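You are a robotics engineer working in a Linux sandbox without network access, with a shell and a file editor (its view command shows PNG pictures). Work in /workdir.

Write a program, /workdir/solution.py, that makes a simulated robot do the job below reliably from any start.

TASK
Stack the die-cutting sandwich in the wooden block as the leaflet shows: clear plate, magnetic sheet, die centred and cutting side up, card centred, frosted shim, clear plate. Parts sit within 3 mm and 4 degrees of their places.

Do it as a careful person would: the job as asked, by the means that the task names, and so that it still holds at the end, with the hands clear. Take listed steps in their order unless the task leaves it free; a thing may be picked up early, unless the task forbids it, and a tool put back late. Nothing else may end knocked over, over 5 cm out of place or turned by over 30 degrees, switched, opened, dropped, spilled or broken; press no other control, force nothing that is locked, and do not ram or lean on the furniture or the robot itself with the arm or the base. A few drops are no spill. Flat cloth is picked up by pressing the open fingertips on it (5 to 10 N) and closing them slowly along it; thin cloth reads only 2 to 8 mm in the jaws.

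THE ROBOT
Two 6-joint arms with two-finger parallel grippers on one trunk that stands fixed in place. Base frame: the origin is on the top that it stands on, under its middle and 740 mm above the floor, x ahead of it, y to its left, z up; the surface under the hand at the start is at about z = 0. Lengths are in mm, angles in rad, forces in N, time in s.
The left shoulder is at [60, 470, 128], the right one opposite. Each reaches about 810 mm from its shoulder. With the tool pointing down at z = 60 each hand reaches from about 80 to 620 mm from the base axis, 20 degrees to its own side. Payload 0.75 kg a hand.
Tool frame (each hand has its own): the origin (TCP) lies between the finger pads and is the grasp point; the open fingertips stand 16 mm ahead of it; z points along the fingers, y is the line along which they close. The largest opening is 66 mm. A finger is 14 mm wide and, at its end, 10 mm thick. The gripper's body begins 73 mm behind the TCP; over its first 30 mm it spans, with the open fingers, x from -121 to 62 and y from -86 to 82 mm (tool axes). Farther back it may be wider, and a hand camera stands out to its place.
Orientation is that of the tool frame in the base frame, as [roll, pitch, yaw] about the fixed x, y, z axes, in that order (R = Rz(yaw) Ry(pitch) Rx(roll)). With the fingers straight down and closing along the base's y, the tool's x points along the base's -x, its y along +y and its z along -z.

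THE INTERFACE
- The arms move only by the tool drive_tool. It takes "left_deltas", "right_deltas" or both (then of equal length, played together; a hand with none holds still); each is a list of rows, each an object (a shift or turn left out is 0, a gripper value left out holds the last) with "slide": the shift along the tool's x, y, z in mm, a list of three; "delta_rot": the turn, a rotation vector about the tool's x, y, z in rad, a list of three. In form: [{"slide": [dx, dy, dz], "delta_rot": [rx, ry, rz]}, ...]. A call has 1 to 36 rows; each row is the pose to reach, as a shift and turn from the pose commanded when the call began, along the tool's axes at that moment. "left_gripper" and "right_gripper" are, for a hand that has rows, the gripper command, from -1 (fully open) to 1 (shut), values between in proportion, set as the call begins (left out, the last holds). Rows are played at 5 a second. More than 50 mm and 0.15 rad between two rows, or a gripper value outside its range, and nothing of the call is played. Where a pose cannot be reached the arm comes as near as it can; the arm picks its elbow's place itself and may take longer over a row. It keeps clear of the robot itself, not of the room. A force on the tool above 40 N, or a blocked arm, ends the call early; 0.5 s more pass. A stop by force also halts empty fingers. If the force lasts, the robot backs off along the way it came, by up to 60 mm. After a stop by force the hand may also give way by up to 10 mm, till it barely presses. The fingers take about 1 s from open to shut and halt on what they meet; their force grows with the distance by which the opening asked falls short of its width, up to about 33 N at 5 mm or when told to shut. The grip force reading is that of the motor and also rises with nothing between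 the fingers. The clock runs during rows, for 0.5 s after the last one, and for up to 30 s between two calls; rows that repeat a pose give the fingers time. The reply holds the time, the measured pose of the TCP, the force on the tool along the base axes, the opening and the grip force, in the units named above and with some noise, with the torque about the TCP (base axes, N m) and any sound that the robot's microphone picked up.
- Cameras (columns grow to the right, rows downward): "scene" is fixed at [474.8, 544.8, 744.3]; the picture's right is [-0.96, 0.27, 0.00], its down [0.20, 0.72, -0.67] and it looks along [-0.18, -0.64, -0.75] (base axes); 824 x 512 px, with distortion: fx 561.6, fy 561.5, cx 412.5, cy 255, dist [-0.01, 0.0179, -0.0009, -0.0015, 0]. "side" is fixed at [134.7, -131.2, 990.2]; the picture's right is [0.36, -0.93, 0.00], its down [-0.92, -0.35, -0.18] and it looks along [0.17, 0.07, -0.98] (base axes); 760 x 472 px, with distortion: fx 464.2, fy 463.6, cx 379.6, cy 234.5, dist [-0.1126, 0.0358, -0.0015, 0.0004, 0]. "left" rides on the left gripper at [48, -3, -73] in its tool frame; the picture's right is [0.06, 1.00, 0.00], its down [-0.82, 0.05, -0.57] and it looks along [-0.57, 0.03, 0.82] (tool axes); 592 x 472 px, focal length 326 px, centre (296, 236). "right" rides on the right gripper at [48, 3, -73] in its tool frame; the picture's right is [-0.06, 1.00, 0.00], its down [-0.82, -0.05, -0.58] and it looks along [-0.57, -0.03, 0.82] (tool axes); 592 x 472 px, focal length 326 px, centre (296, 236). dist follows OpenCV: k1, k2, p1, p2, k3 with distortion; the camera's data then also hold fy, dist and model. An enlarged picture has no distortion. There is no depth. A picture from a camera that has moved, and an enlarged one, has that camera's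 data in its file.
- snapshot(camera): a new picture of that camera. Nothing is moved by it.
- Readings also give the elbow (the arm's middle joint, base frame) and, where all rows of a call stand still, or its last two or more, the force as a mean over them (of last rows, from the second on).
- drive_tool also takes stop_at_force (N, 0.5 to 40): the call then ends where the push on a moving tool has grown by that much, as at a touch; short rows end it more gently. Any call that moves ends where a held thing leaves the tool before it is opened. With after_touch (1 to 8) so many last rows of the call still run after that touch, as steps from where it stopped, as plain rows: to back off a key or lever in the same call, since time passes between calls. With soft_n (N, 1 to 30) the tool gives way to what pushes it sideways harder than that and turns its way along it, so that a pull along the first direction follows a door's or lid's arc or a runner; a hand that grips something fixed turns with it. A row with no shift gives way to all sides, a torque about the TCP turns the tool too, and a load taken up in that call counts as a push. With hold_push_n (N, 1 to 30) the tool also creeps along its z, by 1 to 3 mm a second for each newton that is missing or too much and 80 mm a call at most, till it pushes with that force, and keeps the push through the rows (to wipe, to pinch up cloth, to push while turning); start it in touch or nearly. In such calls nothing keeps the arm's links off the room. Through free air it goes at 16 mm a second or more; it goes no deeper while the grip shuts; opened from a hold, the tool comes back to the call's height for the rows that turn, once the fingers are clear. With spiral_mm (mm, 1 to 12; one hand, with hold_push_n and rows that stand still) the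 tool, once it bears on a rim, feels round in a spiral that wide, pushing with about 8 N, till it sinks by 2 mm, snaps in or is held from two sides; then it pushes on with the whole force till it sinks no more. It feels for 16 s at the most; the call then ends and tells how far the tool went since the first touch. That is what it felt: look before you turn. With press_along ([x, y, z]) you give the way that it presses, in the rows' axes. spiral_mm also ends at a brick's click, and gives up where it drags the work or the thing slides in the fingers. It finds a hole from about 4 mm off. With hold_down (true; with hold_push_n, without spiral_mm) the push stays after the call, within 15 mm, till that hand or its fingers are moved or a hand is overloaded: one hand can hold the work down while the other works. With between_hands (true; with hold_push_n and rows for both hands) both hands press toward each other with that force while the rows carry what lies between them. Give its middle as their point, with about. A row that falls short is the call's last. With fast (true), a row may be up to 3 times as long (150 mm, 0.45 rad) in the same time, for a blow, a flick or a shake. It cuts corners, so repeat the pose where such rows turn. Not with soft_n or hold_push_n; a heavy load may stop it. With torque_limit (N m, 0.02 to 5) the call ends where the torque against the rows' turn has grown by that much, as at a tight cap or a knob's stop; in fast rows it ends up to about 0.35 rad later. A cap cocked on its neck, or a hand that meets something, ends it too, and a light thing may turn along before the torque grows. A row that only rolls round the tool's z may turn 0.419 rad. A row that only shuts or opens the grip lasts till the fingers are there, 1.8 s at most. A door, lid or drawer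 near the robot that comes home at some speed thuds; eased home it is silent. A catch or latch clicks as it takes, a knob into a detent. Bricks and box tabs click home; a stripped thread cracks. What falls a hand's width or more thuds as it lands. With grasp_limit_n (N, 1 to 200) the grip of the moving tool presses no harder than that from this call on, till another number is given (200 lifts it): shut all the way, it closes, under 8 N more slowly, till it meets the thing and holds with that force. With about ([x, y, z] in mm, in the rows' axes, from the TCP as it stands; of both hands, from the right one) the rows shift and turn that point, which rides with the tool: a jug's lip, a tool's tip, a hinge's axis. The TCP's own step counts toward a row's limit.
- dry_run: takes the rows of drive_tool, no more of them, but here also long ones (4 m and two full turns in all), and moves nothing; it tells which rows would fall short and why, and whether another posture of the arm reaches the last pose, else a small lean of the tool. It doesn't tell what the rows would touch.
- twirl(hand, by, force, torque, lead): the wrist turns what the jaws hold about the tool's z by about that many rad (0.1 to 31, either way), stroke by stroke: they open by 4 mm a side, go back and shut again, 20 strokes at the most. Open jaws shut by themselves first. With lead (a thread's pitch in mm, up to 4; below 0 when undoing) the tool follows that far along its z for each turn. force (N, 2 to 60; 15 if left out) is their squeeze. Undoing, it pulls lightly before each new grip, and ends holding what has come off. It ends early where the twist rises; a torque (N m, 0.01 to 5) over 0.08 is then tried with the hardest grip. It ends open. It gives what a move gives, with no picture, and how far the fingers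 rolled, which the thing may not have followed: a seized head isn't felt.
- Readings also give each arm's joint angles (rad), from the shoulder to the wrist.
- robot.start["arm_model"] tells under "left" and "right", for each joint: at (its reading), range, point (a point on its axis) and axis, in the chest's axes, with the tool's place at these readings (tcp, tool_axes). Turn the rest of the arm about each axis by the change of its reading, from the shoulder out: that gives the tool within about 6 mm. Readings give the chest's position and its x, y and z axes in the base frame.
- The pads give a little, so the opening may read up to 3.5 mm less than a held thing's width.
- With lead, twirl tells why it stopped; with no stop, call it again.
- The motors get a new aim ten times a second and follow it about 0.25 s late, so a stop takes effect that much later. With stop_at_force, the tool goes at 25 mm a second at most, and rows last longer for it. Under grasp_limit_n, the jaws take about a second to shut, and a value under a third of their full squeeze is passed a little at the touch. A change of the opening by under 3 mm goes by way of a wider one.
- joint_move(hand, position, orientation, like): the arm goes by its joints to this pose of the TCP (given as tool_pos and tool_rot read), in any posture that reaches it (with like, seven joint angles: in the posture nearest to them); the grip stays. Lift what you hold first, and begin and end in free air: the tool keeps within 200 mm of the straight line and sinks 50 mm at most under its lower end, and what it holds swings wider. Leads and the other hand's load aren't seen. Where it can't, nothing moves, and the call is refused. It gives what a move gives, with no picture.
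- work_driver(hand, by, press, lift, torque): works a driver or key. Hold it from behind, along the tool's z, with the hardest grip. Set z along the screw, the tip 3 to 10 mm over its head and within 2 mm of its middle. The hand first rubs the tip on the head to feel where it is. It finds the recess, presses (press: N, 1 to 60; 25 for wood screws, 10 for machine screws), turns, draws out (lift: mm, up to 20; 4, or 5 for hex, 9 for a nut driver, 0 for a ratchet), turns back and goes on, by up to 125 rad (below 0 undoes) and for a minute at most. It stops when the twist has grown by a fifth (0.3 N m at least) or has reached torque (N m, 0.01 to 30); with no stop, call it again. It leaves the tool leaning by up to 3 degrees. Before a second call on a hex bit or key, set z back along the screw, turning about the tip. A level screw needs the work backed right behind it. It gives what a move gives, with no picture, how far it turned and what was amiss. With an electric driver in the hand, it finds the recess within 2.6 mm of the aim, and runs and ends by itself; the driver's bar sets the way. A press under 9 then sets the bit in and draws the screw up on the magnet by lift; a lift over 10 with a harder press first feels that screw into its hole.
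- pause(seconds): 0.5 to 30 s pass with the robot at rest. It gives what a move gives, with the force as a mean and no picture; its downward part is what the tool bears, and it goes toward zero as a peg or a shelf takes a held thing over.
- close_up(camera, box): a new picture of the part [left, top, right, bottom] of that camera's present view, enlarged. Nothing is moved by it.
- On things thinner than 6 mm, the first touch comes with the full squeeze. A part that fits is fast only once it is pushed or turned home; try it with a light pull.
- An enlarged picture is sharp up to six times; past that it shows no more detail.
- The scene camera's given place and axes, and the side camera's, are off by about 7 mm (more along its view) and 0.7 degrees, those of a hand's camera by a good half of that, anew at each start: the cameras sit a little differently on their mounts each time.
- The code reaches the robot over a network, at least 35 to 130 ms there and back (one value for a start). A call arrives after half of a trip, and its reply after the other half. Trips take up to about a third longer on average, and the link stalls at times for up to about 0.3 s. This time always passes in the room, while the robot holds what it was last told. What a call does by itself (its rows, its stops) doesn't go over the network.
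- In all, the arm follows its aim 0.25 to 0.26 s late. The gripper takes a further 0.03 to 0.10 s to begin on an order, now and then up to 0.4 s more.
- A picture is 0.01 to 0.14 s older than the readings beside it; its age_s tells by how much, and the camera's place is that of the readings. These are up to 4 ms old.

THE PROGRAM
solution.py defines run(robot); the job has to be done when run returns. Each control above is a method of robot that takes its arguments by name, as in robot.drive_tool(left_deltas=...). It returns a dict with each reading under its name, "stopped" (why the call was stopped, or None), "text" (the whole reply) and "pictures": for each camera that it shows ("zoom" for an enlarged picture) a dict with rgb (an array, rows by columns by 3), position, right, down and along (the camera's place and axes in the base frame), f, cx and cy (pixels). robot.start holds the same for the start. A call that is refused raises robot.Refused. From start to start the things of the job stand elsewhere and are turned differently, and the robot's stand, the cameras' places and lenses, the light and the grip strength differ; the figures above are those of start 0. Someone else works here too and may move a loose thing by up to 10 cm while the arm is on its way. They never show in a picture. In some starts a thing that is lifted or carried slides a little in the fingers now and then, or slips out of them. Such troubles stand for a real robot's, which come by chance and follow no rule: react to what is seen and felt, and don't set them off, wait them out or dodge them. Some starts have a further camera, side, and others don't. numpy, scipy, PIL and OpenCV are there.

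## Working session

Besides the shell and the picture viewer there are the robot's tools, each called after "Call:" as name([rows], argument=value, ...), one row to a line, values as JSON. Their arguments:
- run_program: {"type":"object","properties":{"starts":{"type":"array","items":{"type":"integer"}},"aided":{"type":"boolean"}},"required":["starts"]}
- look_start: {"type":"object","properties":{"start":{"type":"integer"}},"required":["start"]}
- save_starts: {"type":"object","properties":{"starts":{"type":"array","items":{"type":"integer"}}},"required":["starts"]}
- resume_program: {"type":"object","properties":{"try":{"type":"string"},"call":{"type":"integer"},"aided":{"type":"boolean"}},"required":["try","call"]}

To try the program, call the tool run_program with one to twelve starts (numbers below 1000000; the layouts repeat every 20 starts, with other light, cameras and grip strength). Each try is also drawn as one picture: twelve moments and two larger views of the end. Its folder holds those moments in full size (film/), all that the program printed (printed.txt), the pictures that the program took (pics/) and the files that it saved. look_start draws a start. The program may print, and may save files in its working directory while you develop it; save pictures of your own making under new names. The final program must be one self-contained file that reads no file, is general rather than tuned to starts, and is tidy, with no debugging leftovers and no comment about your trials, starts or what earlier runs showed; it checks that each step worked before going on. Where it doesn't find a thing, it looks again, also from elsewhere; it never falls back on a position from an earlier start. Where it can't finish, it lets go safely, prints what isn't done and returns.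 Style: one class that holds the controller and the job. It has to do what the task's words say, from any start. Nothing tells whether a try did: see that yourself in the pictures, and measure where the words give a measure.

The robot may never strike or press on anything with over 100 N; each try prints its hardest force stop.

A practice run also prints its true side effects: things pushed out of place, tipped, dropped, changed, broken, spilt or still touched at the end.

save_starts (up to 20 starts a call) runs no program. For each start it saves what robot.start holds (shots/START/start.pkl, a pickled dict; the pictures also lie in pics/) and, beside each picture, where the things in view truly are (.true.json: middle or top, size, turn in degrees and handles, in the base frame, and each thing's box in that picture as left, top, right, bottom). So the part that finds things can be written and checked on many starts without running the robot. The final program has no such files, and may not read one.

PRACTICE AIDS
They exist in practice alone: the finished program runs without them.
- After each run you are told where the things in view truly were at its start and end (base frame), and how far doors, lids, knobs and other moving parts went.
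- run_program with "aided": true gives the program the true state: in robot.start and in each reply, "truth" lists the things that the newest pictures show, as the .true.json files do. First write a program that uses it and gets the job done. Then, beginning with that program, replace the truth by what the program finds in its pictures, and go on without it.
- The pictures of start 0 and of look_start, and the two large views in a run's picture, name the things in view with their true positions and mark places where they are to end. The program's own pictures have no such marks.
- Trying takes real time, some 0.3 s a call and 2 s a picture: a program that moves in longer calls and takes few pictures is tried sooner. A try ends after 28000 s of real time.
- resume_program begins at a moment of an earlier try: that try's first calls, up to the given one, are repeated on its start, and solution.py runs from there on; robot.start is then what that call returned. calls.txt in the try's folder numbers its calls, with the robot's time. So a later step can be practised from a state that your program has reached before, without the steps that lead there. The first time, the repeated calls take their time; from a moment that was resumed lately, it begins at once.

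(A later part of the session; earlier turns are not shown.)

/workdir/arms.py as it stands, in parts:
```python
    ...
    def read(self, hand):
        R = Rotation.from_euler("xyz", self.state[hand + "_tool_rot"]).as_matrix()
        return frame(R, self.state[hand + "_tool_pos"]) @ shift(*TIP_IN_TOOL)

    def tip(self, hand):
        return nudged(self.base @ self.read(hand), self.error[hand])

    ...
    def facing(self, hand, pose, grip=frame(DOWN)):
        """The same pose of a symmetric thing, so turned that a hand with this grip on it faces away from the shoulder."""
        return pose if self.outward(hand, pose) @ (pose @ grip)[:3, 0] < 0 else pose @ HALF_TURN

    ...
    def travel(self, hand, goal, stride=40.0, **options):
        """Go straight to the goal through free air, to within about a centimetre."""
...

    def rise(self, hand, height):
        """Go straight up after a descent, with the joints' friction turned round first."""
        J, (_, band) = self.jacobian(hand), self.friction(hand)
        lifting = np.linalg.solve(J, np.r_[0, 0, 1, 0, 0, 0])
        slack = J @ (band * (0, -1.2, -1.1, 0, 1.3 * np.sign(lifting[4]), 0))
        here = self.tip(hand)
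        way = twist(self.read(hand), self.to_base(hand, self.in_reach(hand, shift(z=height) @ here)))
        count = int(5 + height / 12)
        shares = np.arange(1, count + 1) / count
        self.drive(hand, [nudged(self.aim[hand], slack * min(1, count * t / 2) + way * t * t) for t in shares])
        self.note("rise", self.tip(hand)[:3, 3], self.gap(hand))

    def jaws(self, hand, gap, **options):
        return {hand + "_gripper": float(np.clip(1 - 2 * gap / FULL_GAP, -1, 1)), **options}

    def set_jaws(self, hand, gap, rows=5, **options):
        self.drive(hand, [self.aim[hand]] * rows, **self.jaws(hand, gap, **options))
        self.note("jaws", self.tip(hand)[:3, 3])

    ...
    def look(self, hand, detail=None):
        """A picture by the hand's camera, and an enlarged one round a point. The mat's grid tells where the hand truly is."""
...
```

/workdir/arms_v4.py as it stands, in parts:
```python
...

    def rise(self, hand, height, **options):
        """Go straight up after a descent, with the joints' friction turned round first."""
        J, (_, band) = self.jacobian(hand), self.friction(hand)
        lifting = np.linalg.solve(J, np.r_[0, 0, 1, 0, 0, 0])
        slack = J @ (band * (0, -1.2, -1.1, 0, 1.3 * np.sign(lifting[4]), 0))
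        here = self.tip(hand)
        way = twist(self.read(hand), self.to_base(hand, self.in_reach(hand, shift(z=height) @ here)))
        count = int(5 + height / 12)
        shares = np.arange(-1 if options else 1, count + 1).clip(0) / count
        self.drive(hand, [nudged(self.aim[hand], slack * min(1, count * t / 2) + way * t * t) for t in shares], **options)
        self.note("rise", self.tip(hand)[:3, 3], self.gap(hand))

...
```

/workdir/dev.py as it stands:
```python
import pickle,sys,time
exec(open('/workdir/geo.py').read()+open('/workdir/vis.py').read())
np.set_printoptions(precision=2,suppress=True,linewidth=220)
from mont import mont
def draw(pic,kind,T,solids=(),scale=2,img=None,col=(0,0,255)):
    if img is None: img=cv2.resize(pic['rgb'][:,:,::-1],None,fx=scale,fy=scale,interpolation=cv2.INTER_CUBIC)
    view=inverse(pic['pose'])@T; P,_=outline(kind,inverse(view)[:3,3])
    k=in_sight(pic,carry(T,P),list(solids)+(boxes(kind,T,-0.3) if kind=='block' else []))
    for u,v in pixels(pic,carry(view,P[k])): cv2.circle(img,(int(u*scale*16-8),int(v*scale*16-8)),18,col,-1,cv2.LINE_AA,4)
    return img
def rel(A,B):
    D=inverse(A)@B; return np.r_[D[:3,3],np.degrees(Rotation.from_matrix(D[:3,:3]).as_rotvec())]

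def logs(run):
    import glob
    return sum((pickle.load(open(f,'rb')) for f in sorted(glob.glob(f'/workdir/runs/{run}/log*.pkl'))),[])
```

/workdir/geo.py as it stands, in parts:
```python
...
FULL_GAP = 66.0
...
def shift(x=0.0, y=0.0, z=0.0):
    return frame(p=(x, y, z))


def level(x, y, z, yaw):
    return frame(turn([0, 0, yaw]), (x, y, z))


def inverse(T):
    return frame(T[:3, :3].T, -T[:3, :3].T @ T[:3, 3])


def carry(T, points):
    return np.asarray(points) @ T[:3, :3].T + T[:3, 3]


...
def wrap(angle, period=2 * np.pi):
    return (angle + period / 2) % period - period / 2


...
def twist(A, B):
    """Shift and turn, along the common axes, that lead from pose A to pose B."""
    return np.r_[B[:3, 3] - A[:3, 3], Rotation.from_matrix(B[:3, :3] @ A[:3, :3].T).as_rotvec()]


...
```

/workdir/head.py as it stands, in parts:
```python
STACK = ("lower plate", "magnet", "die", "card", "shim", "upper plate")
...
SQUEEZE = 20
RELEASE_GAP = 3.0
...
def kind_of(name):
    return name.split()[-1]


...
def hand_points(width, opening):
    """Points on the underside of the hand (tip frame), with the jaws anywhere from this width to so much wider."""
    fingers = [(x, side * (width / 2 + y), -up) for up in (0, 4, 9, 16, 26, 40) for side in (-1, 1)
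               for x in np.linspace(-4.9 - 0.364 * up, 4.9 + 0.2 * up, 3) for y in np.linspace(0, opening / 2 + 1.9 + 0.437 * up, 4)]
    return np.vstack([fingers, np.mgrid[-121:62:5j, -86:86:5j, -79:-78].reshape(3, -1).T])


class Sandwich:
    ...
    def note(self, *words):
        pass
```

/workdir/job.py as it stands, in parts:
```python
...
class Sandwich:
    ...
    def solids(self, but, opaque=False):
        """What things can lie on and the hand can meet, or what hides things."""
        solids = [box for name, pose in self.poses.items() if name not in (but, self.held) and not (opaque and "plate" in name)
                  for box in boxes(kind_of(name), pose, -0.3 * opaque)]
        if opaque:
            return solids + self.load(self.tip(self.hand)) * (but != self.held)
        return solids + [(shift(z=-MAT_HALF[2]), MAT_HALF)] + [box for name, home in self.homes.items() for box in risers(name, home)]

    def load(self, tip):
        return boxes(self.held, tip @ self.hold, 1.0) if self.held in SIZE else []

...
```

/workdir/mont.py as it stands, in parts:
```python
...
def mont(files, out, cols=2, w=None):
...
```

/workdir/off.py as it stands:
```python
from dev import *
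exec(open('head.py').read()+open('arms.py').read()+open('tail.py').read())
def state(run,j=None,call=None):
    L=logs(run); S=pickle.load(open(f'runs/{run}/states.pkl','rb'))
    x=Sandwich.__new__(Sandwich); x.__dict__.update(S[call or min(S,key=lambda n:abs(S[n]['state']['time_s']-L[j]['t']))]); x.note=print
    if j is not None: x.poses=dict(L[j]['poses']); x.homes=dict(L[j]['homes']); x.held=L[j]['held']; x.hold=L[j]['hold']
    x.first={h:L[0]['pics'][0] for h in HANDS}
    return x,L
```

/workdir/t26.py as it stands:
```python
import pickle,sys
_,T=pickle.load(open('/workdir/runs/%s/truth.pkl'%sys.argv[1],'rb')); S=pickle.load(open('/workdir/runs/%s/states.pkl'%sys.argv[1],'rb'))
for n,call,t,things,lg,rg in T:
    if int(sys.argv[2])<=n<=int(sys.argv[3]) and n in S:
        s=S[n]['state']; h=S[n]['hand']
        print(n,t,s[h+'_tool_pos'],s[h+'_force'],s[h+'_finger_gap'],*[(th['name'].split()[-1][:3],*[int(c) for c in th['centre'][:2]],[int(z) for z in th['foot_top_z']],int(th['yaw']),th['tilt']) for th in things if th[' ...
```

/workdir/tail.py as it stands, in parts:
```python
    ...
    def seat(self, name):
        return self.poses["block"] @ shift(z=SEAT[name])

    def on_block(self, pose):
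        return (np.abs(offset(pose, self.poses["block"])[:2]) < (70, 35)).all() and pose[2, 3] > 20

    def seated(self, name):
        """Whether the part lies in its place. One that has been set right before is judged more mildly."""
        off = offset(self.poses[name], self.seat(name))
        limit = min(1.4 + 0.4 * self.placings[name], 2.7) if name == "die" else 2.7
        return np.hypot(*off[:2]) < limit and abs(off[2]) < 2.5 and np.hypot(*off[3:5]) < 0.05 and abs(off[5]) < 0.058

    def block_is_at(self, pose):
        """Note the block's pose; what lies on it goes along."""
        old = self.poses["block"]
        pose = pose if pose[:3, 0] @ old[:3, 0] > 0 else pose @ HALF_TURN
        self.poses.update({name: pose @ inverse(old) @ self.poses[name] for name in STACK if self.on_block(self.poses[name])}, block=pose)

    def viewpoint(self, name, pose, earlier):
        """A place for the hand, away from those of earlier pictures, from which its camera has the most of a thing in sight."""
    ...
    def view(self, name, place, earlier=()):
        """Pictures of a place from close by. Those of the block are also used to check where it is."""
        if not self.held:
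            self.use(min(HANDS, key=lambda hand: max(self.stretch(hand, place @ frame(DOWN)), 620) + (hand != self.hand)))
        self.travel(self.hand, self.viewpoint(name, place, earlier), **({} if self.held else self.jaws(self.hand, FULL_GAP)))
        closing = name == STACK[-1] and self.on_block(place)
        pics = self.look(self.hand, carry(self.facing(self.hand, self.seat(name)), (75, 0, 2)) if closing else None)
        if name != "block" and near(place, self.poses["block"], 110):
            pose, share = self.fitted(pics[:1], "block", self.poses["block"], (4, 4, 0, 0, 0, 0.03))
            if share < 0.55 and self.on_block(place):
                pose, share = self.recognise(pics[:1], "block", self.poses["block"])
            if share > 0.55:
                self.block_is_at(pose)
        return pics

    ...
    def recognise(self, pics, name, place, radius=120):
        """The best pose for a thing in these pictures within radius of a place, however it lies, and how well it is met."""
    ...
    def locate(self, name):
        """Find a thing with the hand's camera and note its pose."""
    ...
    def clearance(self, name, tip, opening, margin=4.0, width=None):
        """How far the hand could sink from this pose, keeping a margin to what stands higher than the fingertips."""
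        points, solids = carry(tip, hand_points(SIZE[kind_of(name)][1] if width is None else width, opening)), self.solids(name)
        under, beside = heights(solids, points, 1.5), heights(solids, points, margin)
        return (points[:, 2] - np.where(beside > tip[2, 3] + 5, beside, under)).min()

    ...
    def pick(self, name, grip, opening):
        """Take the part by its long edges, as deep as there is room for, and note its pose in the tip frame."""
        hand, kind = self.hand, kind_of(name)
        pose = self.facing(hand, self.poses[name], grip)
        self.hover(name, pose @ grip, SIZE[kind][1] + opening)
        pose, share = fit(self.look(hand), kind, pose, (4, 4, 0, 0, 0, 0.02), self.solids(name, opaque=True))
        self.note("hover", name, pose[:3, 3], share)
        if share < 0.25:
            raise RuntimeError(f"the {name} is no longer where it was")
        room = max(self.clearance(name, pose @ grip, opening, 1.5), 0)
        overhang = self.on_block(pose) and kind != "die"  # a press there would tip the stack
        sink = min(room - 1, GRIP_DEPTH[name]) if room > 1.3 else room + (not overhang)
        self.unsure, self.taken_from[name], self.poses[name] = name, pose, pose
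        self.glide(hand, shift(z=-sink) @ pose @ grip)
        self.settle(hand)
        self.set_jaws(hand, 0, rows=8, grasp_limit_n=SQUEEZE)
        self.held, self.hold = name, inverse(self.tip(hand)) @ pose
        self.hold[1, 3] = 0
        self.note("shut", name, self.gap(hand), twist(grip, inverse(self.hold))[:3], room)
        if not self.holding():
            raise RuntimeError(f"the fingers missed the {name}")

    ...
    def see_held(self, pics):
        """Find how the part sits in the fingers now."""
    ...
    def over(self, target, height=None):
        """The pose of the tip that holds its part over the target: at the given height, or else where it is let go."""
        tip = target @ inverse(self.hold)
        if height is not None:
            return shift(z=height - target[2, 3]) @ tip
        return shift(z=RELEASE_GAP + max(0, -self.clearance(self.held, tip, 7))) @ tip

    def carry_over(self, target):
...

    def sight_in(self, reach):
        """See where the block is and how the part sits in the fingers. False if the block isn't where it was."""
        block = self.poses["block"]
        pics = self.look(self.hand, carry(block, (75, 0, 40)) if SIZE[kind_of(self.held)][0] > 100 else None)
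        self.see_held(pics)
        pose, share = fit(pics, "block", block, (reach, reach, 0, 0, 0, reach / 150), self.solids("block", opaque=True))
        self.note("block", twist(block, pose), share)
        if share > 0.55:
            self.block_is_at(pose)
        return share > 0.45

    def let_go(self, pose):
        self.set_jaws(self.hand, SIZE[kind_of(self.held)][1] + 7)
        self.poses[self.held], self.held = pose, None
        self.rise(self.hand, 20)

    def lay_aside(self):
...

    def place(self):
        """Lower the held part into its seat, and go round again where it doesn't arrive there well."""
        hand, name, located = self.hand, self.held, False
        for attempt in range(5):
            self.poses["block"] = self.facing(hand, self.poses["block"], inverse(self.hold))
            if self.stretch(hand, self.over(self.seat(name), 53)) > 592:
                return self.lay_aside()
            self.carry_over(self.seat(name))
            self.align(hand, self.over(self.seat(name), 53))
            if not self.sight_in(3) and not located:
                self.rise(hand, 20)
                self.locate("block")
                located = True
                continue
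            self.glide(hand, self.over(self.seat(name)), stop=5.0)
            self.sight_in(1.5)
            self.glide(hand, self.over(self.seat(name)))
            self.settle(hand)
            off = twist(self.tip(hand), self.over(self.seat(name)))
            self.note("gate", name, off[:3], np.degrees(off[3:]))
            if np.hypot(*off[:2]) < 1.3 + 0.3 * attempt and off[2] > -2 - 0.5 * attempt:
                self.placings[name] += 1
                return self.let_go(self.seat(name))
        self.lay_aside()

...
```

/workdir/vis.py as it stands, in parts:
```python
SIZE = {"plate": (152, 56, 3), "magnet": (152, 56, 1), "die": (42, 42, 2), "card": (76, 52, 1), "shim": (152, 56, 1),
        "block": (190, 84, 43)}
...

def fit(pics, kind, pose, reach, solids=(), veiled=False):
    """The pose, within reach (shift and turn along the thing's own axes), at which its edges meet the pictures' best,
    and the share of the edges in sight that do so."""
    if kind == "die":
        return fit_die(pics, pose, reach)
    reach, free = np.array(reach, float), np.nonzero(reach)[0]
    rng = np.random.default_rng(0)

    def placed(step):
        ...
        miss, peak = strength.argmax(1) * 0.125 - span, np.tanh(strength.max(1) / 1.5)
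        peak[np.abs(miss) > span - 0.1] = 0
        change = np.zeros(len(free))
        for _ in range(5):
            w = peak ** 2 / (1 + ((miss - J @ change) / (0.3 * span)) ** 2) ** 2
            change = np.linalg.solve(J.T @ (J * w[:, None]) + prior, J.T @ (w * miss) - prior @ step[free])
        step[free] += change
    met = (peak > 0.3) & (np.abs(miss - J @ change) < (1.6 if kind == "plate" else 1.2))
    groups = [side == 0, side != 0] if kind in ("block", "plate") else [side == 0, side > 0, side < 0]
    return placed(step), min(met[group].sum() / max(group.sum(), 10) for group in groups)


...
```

```bash
cd /workdir; cat > t39.py <<'E'
from off import *
data=pickle.load(open('tmp/sight.pkl','rb')); ims=[]
for l in data:
    if l['held']!='die' or (l['run'][-3:]=='212' and l['k']>30): continue
    x=Sandwich.__new__(Sandwich); x.poses=l['poses']; x.held=l['held']; x.hold=l['hold']; x.hand=l['hand']; x.tip=lambda h:l['tip']; x.homes=l['homes']
    b=l['board']; W=inverse(level(*b['centre'][:2],9,wrap(np.radians(b['yaw']),np.pi/2)))
    t=[t for t in l['things'] if 'sheet' in t['name']][0]
    B=W@level(*t['centre'][:2],38,np.radians(t['yaw'])); so=x.solids('magnet',opaque=True)
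    a,sa=fit(l['pics'],'magnet',B,(3,3,0,0,0,0.02),so)
    w,sw=fit(l['pics'],'magnet',B@level(6,-5,0,0.04),(12,12,0,0,0,0.1),so)
    j,sj=fit(l['pics'],'magnet',B@level(8,0,0,0),(3,3,0,0,0,0.02),so)
    j2,sj2=fit(l['pics'],'magnet',B@level(0,8,0,0),(3,3,0,0,0,0.02),so)
    print(l['run'][9:],l['k'],rel(B,a)[[0,1,5]],'%.2f'%sa,'wide',rel(a,w)[[0,1,5]],'%.2f'%sw,'junk %.2f %.2f'%(sj,sj2),rel(a,j)[0].round(),rel(a,j2)[1].round())
    if (l['run'][-3:],l['k']) in (('215',26),('216',25),('209',25),('217',25)): ims.append(draw(l['pics'][0],'magnet',a,so,scale=1))
mont(ims,'tmp/j1.png',2,None)
E
python t39.py | sed 's/  */ /g; s/\[ /[/g'
```

```text
200 21 [-0.09 -0.94 0.35] 0.90 wide [-0. 0. -0.] 0.90 junk 0.00 0.00 8.0 6.0
200 22 [-0.15 -0.97 0.38] 0.80 wide [-0. -0. 0.01] 0.80 junk 0.00 0.00 8.0 6.0
200 27 [-0.58 -0.41 0.36] 0.80 wide [-0.01 0.01 0.01] 0.80 junk 0.00 0.00 9.0 13.0
200 28 [-0.62 -0.48 0.29] 0.73 wide [-0.01 0. 0.01] 0.73 junk 0.00 0.00 9.0 13.0
200 30 [-0.6 0.02 0.74] 0.10 wide [0.01 0. 0.01] 0.10 junk 0.00 0.00 9.0 8.0
200 31 [-0.54 0.06 0.76] 0.40 wide [0. -0. 0.02] 0.40 junk 0.00 0.00 9.0 6.0
200 36 [-0.58 -0.2 0.82] 0.10 wide [0. -0. 0.] 0.20 junk 0.00 0.00 9.0 8.0
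200 37 [-0.53 -0.17 0.85] 0.30 wide [-0. 0. 0.] 0.30 junk 0.00 0.00 9.0 8.0
200 39 [0.18 -0.56 0.36] 0.51 wide [-0. 0.01 0.01] 0.51 junk 0.00 0.00 8.0 9.0
200 40 [0.19 -0.62 0.36] 0.67 wide [-0.02 0. 0.01] 0.69 junk 0.00 0.00 8.0 13.0
209 24 [-0.61 -0.16 0.11] 0.10 wide [0. -0. 0.] 0.10 junk 0.00 0.00 9.0 6.0
209 25 [-0.56 -0.17 0.13] 0.50 wide [-0. 0.02 -0. ] 0.50 junk 0.00 0.00 9.0 8.0
209 27 [-0.62 -0.14 0.13] 0.70 wide [-0. 0. 0.] 0.70 junk 0.00 0.00 9.0 6.0
209 28 [-0.58 -0.16 0.1 ] 0.50 wide [0. 0. 0.] 0.50 junk 0.00 0.00 9.0 6.0
212 21 [-0.39 -0.3 -0.39] 0.50 wide [0. -0. -0.01] 0.50 junk 0.00 0.00 8.0 6.0
212 24 [-0.41 -0.21 -0.33] 0.80 wide [-0. 0. 0.01] 0.80 junk 0.00 0.00 8.0 6.0
212 25 [-0.4 -0.34 -0.41] 0.40 wide [0. 0. 0.01] 0.40 junk 0.00 0.00 8.0 8.0
215 25 [-0.23 -0.31 0.31] 0.40 wide [-0. 0.01 0. ] 0.40 junk 0.00 0.00 8.0 6.0
215 26 [-0.2 -0.6 0.08] 0.30 wide [-0. 0. -0.] 0.30 junk 0.00 0.00 8.0 6.0
215 31 [-0.13 -0.39 0.39] 0.70 wide [-0.01 -0.01 0.01] 0.70 junk 0.00 0.00 8.0 6.0
215 32 [-0.09 -0.56 0.41] 0.50 wide [-0. -0. 0.01] 0.50 junk 0.00 0.00 8.0 6.0
215 37 [0.54 -0.43 0.32] 0.70 wide [-0.01 0. 0.02] 0.70 junk 0.07 0.00 3.0 6.0
215 38 [0.53 -0.54 0.45] 0.50 wide [-0. -0. 0.01] 0.50 junk 0.33 0.00 3.0 9.0
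216 24 [-0.18 -0.04 0.1 ] 0.50 wide [-0. 0. -0.01] 0.50 junk 0.00 0.00 8.0 6.0
216 25 [-0.15 -0.1 0.12] 0.50 wide [0.01 -0. -0. ] 0.50 junk 0.00 0.00 8.0 6.0
216 30 [0.62 -0.31 0.43] 0.60 wide [-0. -0. 0.] 0.60 junk 0.00 0.00 7.0 6.0
216 31 [0.64 -0.36 0.44] 0.60 wide [-0. 0. 0.] 0.60 junk 0.00 0.00 7.0 8.0
216 36 [0.12 0.9 0.37] 0.50 wide [-0. -0. 0.] 0.50 junk 0.00 0.00 8.0 6.0
216 37 [0.11 0.85 0.39] 0.50 wide [-0. 0. 0.] 0.50 junk 0.00 0.00 8.0 7.0
217 21 [-0.13 0.38 -0.4 ] 0.70 wide [0.01 -0.01 0.01] 0.70 junk 0.00 0.00 8.0 6.0
217 22 [-0.11 0.38 -0.42] 0.70 wide [0. 0. 0.] 0.70 junk 0.00 0.00 8.0 6.0
217 24 [-0.1 0.38 -0.36] 0.70 wide [-0. 0. -0.01] 0.70 junk 0.00 0.00 8.0 7.0
217 25 [-0.11 0.39 -0.41] 0.70 wide [-0. 0. 0.] 0.70 junk 0.00 0.00 8.0 6.0
217 27 [-0.12 0.38 -0.41] 0.70 wide [-0. 0. 0.] 0.70 junk 0.00 0.00 8.0 6.0
217 28 [-0.12 0.38 -0.42] 0.50 wide [0.01 -0. 0. ] 0.50 junk 0.00 0.00 8.0 6.0
217 30 [-0.11 0.38 -0.42] 0.60 wide [-0.01 0. 0.01] 0.60 junk 0.00 0.00 8.0 7.0
217 31 [-0.11 0.37 -0.39] 0.70 wide [-0.01 0. -0.01] 0.70 junk 0.00 0.00 3.0 6.0
217 36 [-0.7 -0.01 -0.48] 0.60 wide [0.01 -0.01 0. ] 0.60 junk 0.00 0.00 9.0 6.0
217 37 [-0.7 0. -0.51] 0.60 wide [-0.01 -0. 0.01] 0.60 junk 0.00 0.00 9.0 6.0
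214 24 [0.63 0.89 0. ] 0.50 wide [0.02 -0. -0. ] 0.50 junk 0.00 0.00 7.0 6.0
214 25 [0.61 0.82 -0. ] 0.30 wide [0.01 0. -0. ] 0.30 junk 0.00 0.00 7.0 6.0
214 30 [0.41 0.96 -0.08] 0.70 wide [0.01 0. 0.01] 0.70 junk 0.00 0.00 8.0 6.0
214 31 [0.41 0.92 -0. ] 0.50 wide [0. -0. 0.01] 0.50 junk 0.00 0.02 8.0 2.0
214 33 [0.41 0.94 -0.12] 0.79 wide [0.02 -0. 0.01] 0.77 junk 0.00 0.00 8.0 6.0
214 34 [0.43 0.91 -0.03] 0.70 wide [0.01 0.01 0.01] 0.70 junk 0.00 0.00 8.0 6.0
```

View /workdir/tmp/j1.png

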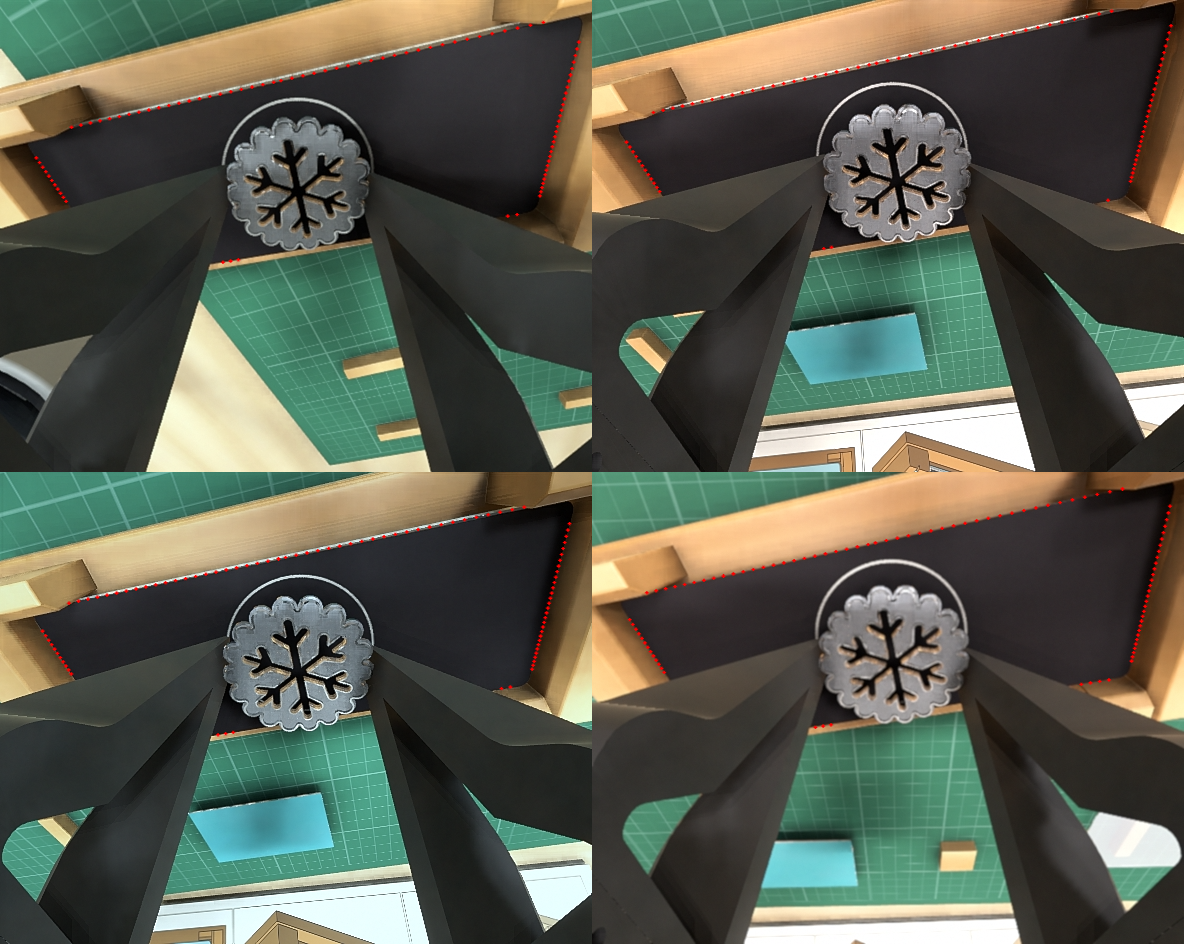

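```bash
cd /workdir; python t26.py 036_start212 127 140 die sheet; sed -n '136,139p' runs/036_start212/calls.txt | cut -c1-400; echo; python t26.py 036_start215 133 146 die sheet; python t26.py 036_start217 163 175 die sheet
```

```text
127 205.9 [225.3, 69.7, 61.6] [0.5, -1.2, 2.9] 53.7 ('she', 221, 66, [38, 39], -92, 0) ('die', 215, 65, [39, 41], -93, 0)
128 206.9 [225.3, 69.5, 56.2] [0.7, -0.6, 2.6] 53.7 ('she', 221, 66, [38, 39], -92, 0) ('die', 215, 65, [39, 41], -93, 0)
129 207.8 [225.3, 69.5, 55.8] [1.6, -0.8, 1.9] 53.7 ('she', 221, 66, [38, 39], -92, 0) ('die', 215, 65, [39, 41], -93, 0)
130 208.8 [225.3, 69.6, 54.1] [-0.4, -1.2, 2.5] 53.7 ('she', 221, 66, [38, 39], -92, 0) ('die', 215, 65, [39, 41], -93, 0)
131 209.7 [225.3, 69.5, 53.7] [0.9, -2.7, 8.9] 53.5 ('she', 221, 66, [38, 39], -92, 0) ('die', 215, 65, [39, 41], -93, 0)
132 210.7 [225.3, 69.5, 53.6] [1.3, -1.7, 9.6] 53.6 ('she', 221, 66, [38, 39], -92, 0) ('die', 215, 65, [39, 41], -93, 0)
133 211.7 [225.3, 69.5, 53.6] [2.2, -3.0, 8.3] 53.6 ('she', 221, 66, [38, 39], -92, 0) ('die', 215, 65, [39, 41], -93, 0)
134 212.6 [225.2, 69.5, 53.6] [1.0, -2.4, 9.9] 53.6 ('she', 221, 66, [38, 39], -92, 0) ('die', 215, 65, [39, 41], -93, 0)
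135 213.4 [225.2, 69.5, 53.6] [1.2, -5.4, 8.4] 53.6 ('she', 221, 66, [38, 39], -92, 0) ('die', 215, 65, [39, 41], -93, 0)
136 214.6 [225.0, 70.9, 53.7] [-0.9, 2.1, 0.1] 39.6 ('she', 220, 66, [38, 39], -92, 0) ('die', 215, 66, [39, 42], -93, 2)
137 215.9 [224.1, 74.4, 89.8] [-0.6, -0.3, -2.8] 39.6 ('she', 220, 66, [38, 39], -92, 0) ('die', 213, 70, [75, 79], -93, 3)
138 219.7 [228.7, 127.2, 120.4] [2.6, -7.0, -0.4] 65.3 ('she', 225, 64, [38, 55], -88, 6) ('die', 226, 61, [45, 52], -89, 6)
140 225.2 [238.9, 62.1, 84.9] [-1.2, 5.0, 0.2] 53.9 ('she', 225, 64, [38, 55], -88, 6) ('die', 226, 61, [45, 52], -89, 6)
136 214.6 s drive_tool
137 215.9 s drive_tool
138 219.7 s drive_tool
139 219.8 s snapshot

134 213.0 [229.0, 54.8, 62.1] [0.8, -0.4, 1.4] 53.9 ('she', 224, 61, [38, 39], -90, 0) ('die', 225, 59, [39, 41], -89, 0)
135 214.1 [229.0, 54.5, 57.7] [0.6, -1.2, 1.9] 53.9 ('she', 224, 61, [38, 39], -90, 0) ('die', 225, 59, [39, 41], -89, 0)
136 215.1 [228.9, 54.5, 56.8] [-0.1, -0.2, 2.2] 53.9 ('she', 224, 61, [38, 39], -90, 0) ('die', 225, 59, [39, 41], -89, 0)
137 216.1 [228.9, 54.1, 55.6] [0.4, 0.4, 4.3] 53.7 ('she', 224, 61, [38, 39], -90, 0) ('die', 225, 59, [39, 41], -89, 0)
138 217.1 [228.9, 53.9, 55.5] [1.2, -2.2, 8.5] 53.4 ('she', 224, 61, [38, 39], -90, 0) ('die', 225, 59, [39, 41], -89, 0)
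139 218.2 [228.9, 53.8, 55.4] [0.1, -2.3, 9.5] 53.2 ('she', 224, 61, [38, 39], -90, 0) ('die', 225, 59, [39, 41], -89, 0)
140 219.2 [228.9, 53.8, 55.4] [0.6, -2.0, 10.7] 52.8 ('she', 224, 61, [38, 39], -90, 0) ('die', 225, 59, [39, 41], -89, 0)
141 220.2 [228.8, 53.8, 55.4] [0.9, -1.4, 11.1] 52.8 ('she', 224, 61, [38, 39], -90, 0) ('die', 225, 59, [39, 41], -89, 0)
142 221.0 [228.8, 53.8, 55.4] [0.8, -4.9, 8.7] 52.8 ('she', 224, 61, [38, 39], -90, 0) ('die', 225, 59, [39, 41], -89, 0)
143 223.7 [229.2, 54.6, 55.5] [-0.8, -0.5, 6.8] 39.6 ('she', 224, 60, [38, 39], -90, 0) ('die', 225, 59, [39, 43], -89, 2)
144 225.7 [228.9, 56.5, 82.1] [-0.6, 0.1, -3.6] 39.6 ('she', 224, 62, [38, 39], -90, 0) ('die', 224, 61, [65, 70], -89, 3)
145 226.7 [226.8, 60.9, 84.5] [0.2, -1.0, -2.2] 39.6 ('she', 224, 62, [38, 39], -90, 0) ('die', 222, 66, [68, 73], -90, 4)
164 252.3 [271.7, 42.5, 60.9] [0.6, -0.6, 2.4] 53.6 ('she', 269, 40, [38, 39], -81, 0) ('die', 269, 42, [39, 41], -81, 0)
165 253.3 [272.3, 42.3, 56.5] [1.3, -1.5, 2.4] 53.6 ('she', 269, 40, [38, 39], -81, 0) ('die', 269, 42, [39, 41], -81, 0)
166 254.4 [271.5, 41.9, 54.7] [0.6, -0.8, 2.6] 53.6 ('she', 269, 40, [38, 39], -81, 0) ('die', 269, 42, [39, 41], -81, 0)
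167 255.4 [271.5, 41.7, 54.2] [2.6, -3.5, 7.4] 53.3 ('she', 269, 40, [38, 39], -81, 0) ('die', 269, 42, [39, 41], -81, 0)
168 256.4 [271.5, 41.7, 54.2] [1.4, -2.7, 8.5] 53.3 ('she', 269, 40, [38, 39], -81, 0) ('die', 269, 42, [39, 41], -81, 0)
169 257.4 [271.5, 41.7, 54.2] [2.0, -1.0, 9.9] 53.3 ('she', 269, 40, [38, 39], -81, 0) ('die', 269, 42, [39, 41], -81, 0)
170 258.4 [271.5, 41.8, 54.3] [0.1, 0.8, 11.0] 53.3 ('she', 269, 40, [38, 39], -81, 0) ('die', 269, 42, [39, 41], -81, 0)
171 259.2 [271.5, 41.8, 54.4] [2.0, -2.4, 7.9] 53.4 ('she', 269, 40, [38, 39], -81, 0) ('die', 269, 42, [39, 41], -81, 0)
172 262.1 [271.4, 42.0, 54.4] [1.5, -1.6, 5.0] 39.9 ('she', 269, 39, [38, 39], -81, 0) ('die', 269, 42, [39, 42], -81, 2)
173 264.1 [269.8, 41.7, 80.6] [-1.0, 1.0, -4.0] 39.9 ('she', 269, 39, [38, 39], -81, 0) ('die', 267, 42, [65, 69], -81, 2)
174 265.1 [268.2, 43.9, 88.6] [-2.6, 5.4, -2.3] 39.9 ('she', 269, 39, [38, 39], -81, 0) ('die', 266, 45, [73, 77], -81, 3)
```

```bash
cd /workdir; python - <<'E'
def sub(f,a,b,n=1):
    s=open(f).read(); assert s.count(a)>=1,(f,a); open(f,'w').write(s.replace(a,b) if n==0 else s.replace(a,b,n))
# fit: lenient share
sub('vis.py','def fit(pics, kind, pose, reach, solids=(), veiled=False):','def fit(pics, kind, pose, reach, solids=(), veiled=False, either_side=False):')
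sub('vis.py','if kind in ("block", "plate") else [side == 0, side > 0, side < 0]','if either_side or kind in ("block", "plate") else [side == 0, side > 0, side < 0]')
# hand body
sub('head.py','''    return np.vstack([fingers, np.mgrid[-121:62:5j, -86:86:5j, -79:-78].reshape(3, -1).T])
''','''    return np.vstack([fingers, np.mgrid[-121:62:20j, -86:86:20j, -79:-78].reshape(3, -1).T])
''')
sub('tail.py','''        under, beside = heights''','''        points = points[points[:, 2] < max(tip[2, 3] + 20, 70)]
        under, beside = heights''')
# rise options
sub('arms.py','def rise(self, hand, height):','def rise(self, hand, height, **options):')
sub('arms.py','+ way * t * t) for t in shares])','+ way * t * t) for t in shares], **options)')
sub('tail.py','''        self.set_jaws(self.hand, SIZE[kind_of(self.held)][1] + 7)
        self.poses[self.held], self.held = pose, None
        self.rise(self.hand, 20)
''','''        """Ease the squeeze, which would otherwise flick the part aside, open and rise."""
        self.set_jaws(self.hand, 0, grasp_limit_n=1)
        self.set_jaws(self.hand, SIZE[kind_of(self.held)][1] + 7)
        self.poses[self.held], self.held = pose, None
        self.rise(self.hand, 20, grasp_limit_n=SQUEEZE)
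''')
sub('tail.py','''        return shift(z=RELEASE_GAP + max(0, -self.clearance(self.held, tip, 7))) @ tip
''','''        barely_held = self.held == "die" and self.hold[2, 3] > -3
        return shift(z=(-0.5 if barely_held else RELEASE_GAP) + max(0, -self.clearance(self.held, tip, 7))) @ tip
''')
sub('tail.py','''        self.set_jaws(hand, 0, rows=8, grasp_limit_n=SQUEEZE)
        self.held, self.hold = name, inverse(self.tip(hand)) @ pose
''','''        self.held, self.hold = name, inverse(self.tip(hand)) @ pose
        self.set_jaws(hand, 0, rows=8, grasp_limit_n=SQUEEZE)
        self.hold = inverse(self.tip(hand)) @ pose
''')
sub('tail.py','limit = min(1.4 + 0.4 * self.placings[name], 2.7) if name == "die" else 2.7','limit = min(1.9 + 0.3 * self.placings[name], 2.7) if name == "die" else 2.7')
# view
sub('tail.py','''        self.travel(self.hand, self.viewpoint(name, place, earlier), **({} if self.held else self.jaws(self.hand, FULL_GAP)))
        closing = name == STACK[-1] and self.on_block(place)
        pics = self.look(self.hand, carry(self.facing(self.hand, self.seat(name)), (75, 0, 2)) if closing else None)
''','''        closing = name == STACK[-1] and self.on_block(place)
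        for _ in range(3):
            self.travel(self.hand, self.viewpoint(name, place, earlier), **({} if self.held else self.jaws(self.hand, FULL_GAP)))
            pics = self.look(self.hand, carry(self.facing(self.hand, self.seat(name)), (75, 0, 2)) if closing else None)
            if pics[0]["sure"]:
                break
            earlier = [*earlier, pics[0]["pose"]]
''')
s=open('tail.py').read()
a=s.index('    def sight_in'); b=s.index('    def let_go')
s=s[:a]+'''    def sight_in(self, reach):
        """See how the part sits in the fingers and where the block is; tell how well that was met. With the die
        in hand little of the block shows, and the magnetic sheet in it is the guide."""
        block, guide = self.poses["block"], "magnet" if self.held == "die" else "block"
        pics = self.look(self.hand, carry(block, (75, 0, 40)) if SIZE[kind_of(self.held)][0] > 100 else None)
        self.see_held(pics)
        pose, share = fit(pics, guide, self.poses[guide], (reach, reach, 0, 0, 0, reach / 150), self.solids(guide, opaque=True), either_side=True)
        self.note("guide", guide, twist(self.poses[guide], pose), share)
        if share > 0.55:
            self.block_is_at(pose @ inverse(self.poses[guide]) @ block)
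        return share

'''+s[b:]
s=s.replace('''            if not self.sight_in(3) and not located:
                self.rise(hand, 20)
                self.locate("block")
                located = True
                continue
''','''            if self.sight_in(3) < (0.45 if located else 0.65):
                self.rise(hand, 20)
                if located or not self.find_block_again():
                    self.unsure = "block"
                    break
                located = True
                continue
''')
s=s.replace('''    def place(self):''','''    def find_block_again(self):
        """Look for the block from higher up, past the held part."""
        pics = self.view("block", self.poses["block"])
        pose, share = self.recognise(pics, "block", self.poses["block"])
        self.note("block again", twist(self.poses["block"], pose), share)
        if share > 0.55:
            self.block_is_at(pose)
        return share > 0.55

    def place(self):''')
open('tail.py','w').write(s)
E
grep -n "unsure" tail.py head.py
```

```text
tail.py:248:        self.unsure, self.taken_from[name], self.poses[name] = name, pose, pose
tail.py:304:        self.unsure = name
tail.py:408:                    self.unsure = "block"
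tail.py:467:        elif self.unsure:
tail.py:468:            self.locate(self.unsure)
tail.py:469:            self.just_seen, self.unsure = self.unsure, None
tail.py:477:                self.unsure = beneath
tail.py:480:                self.unsure = name
tail.py:494:        self.unsure = "block"
head.py:56:        self.hand = self.held = self.hold = self.unsure = self.just_seen = None
```

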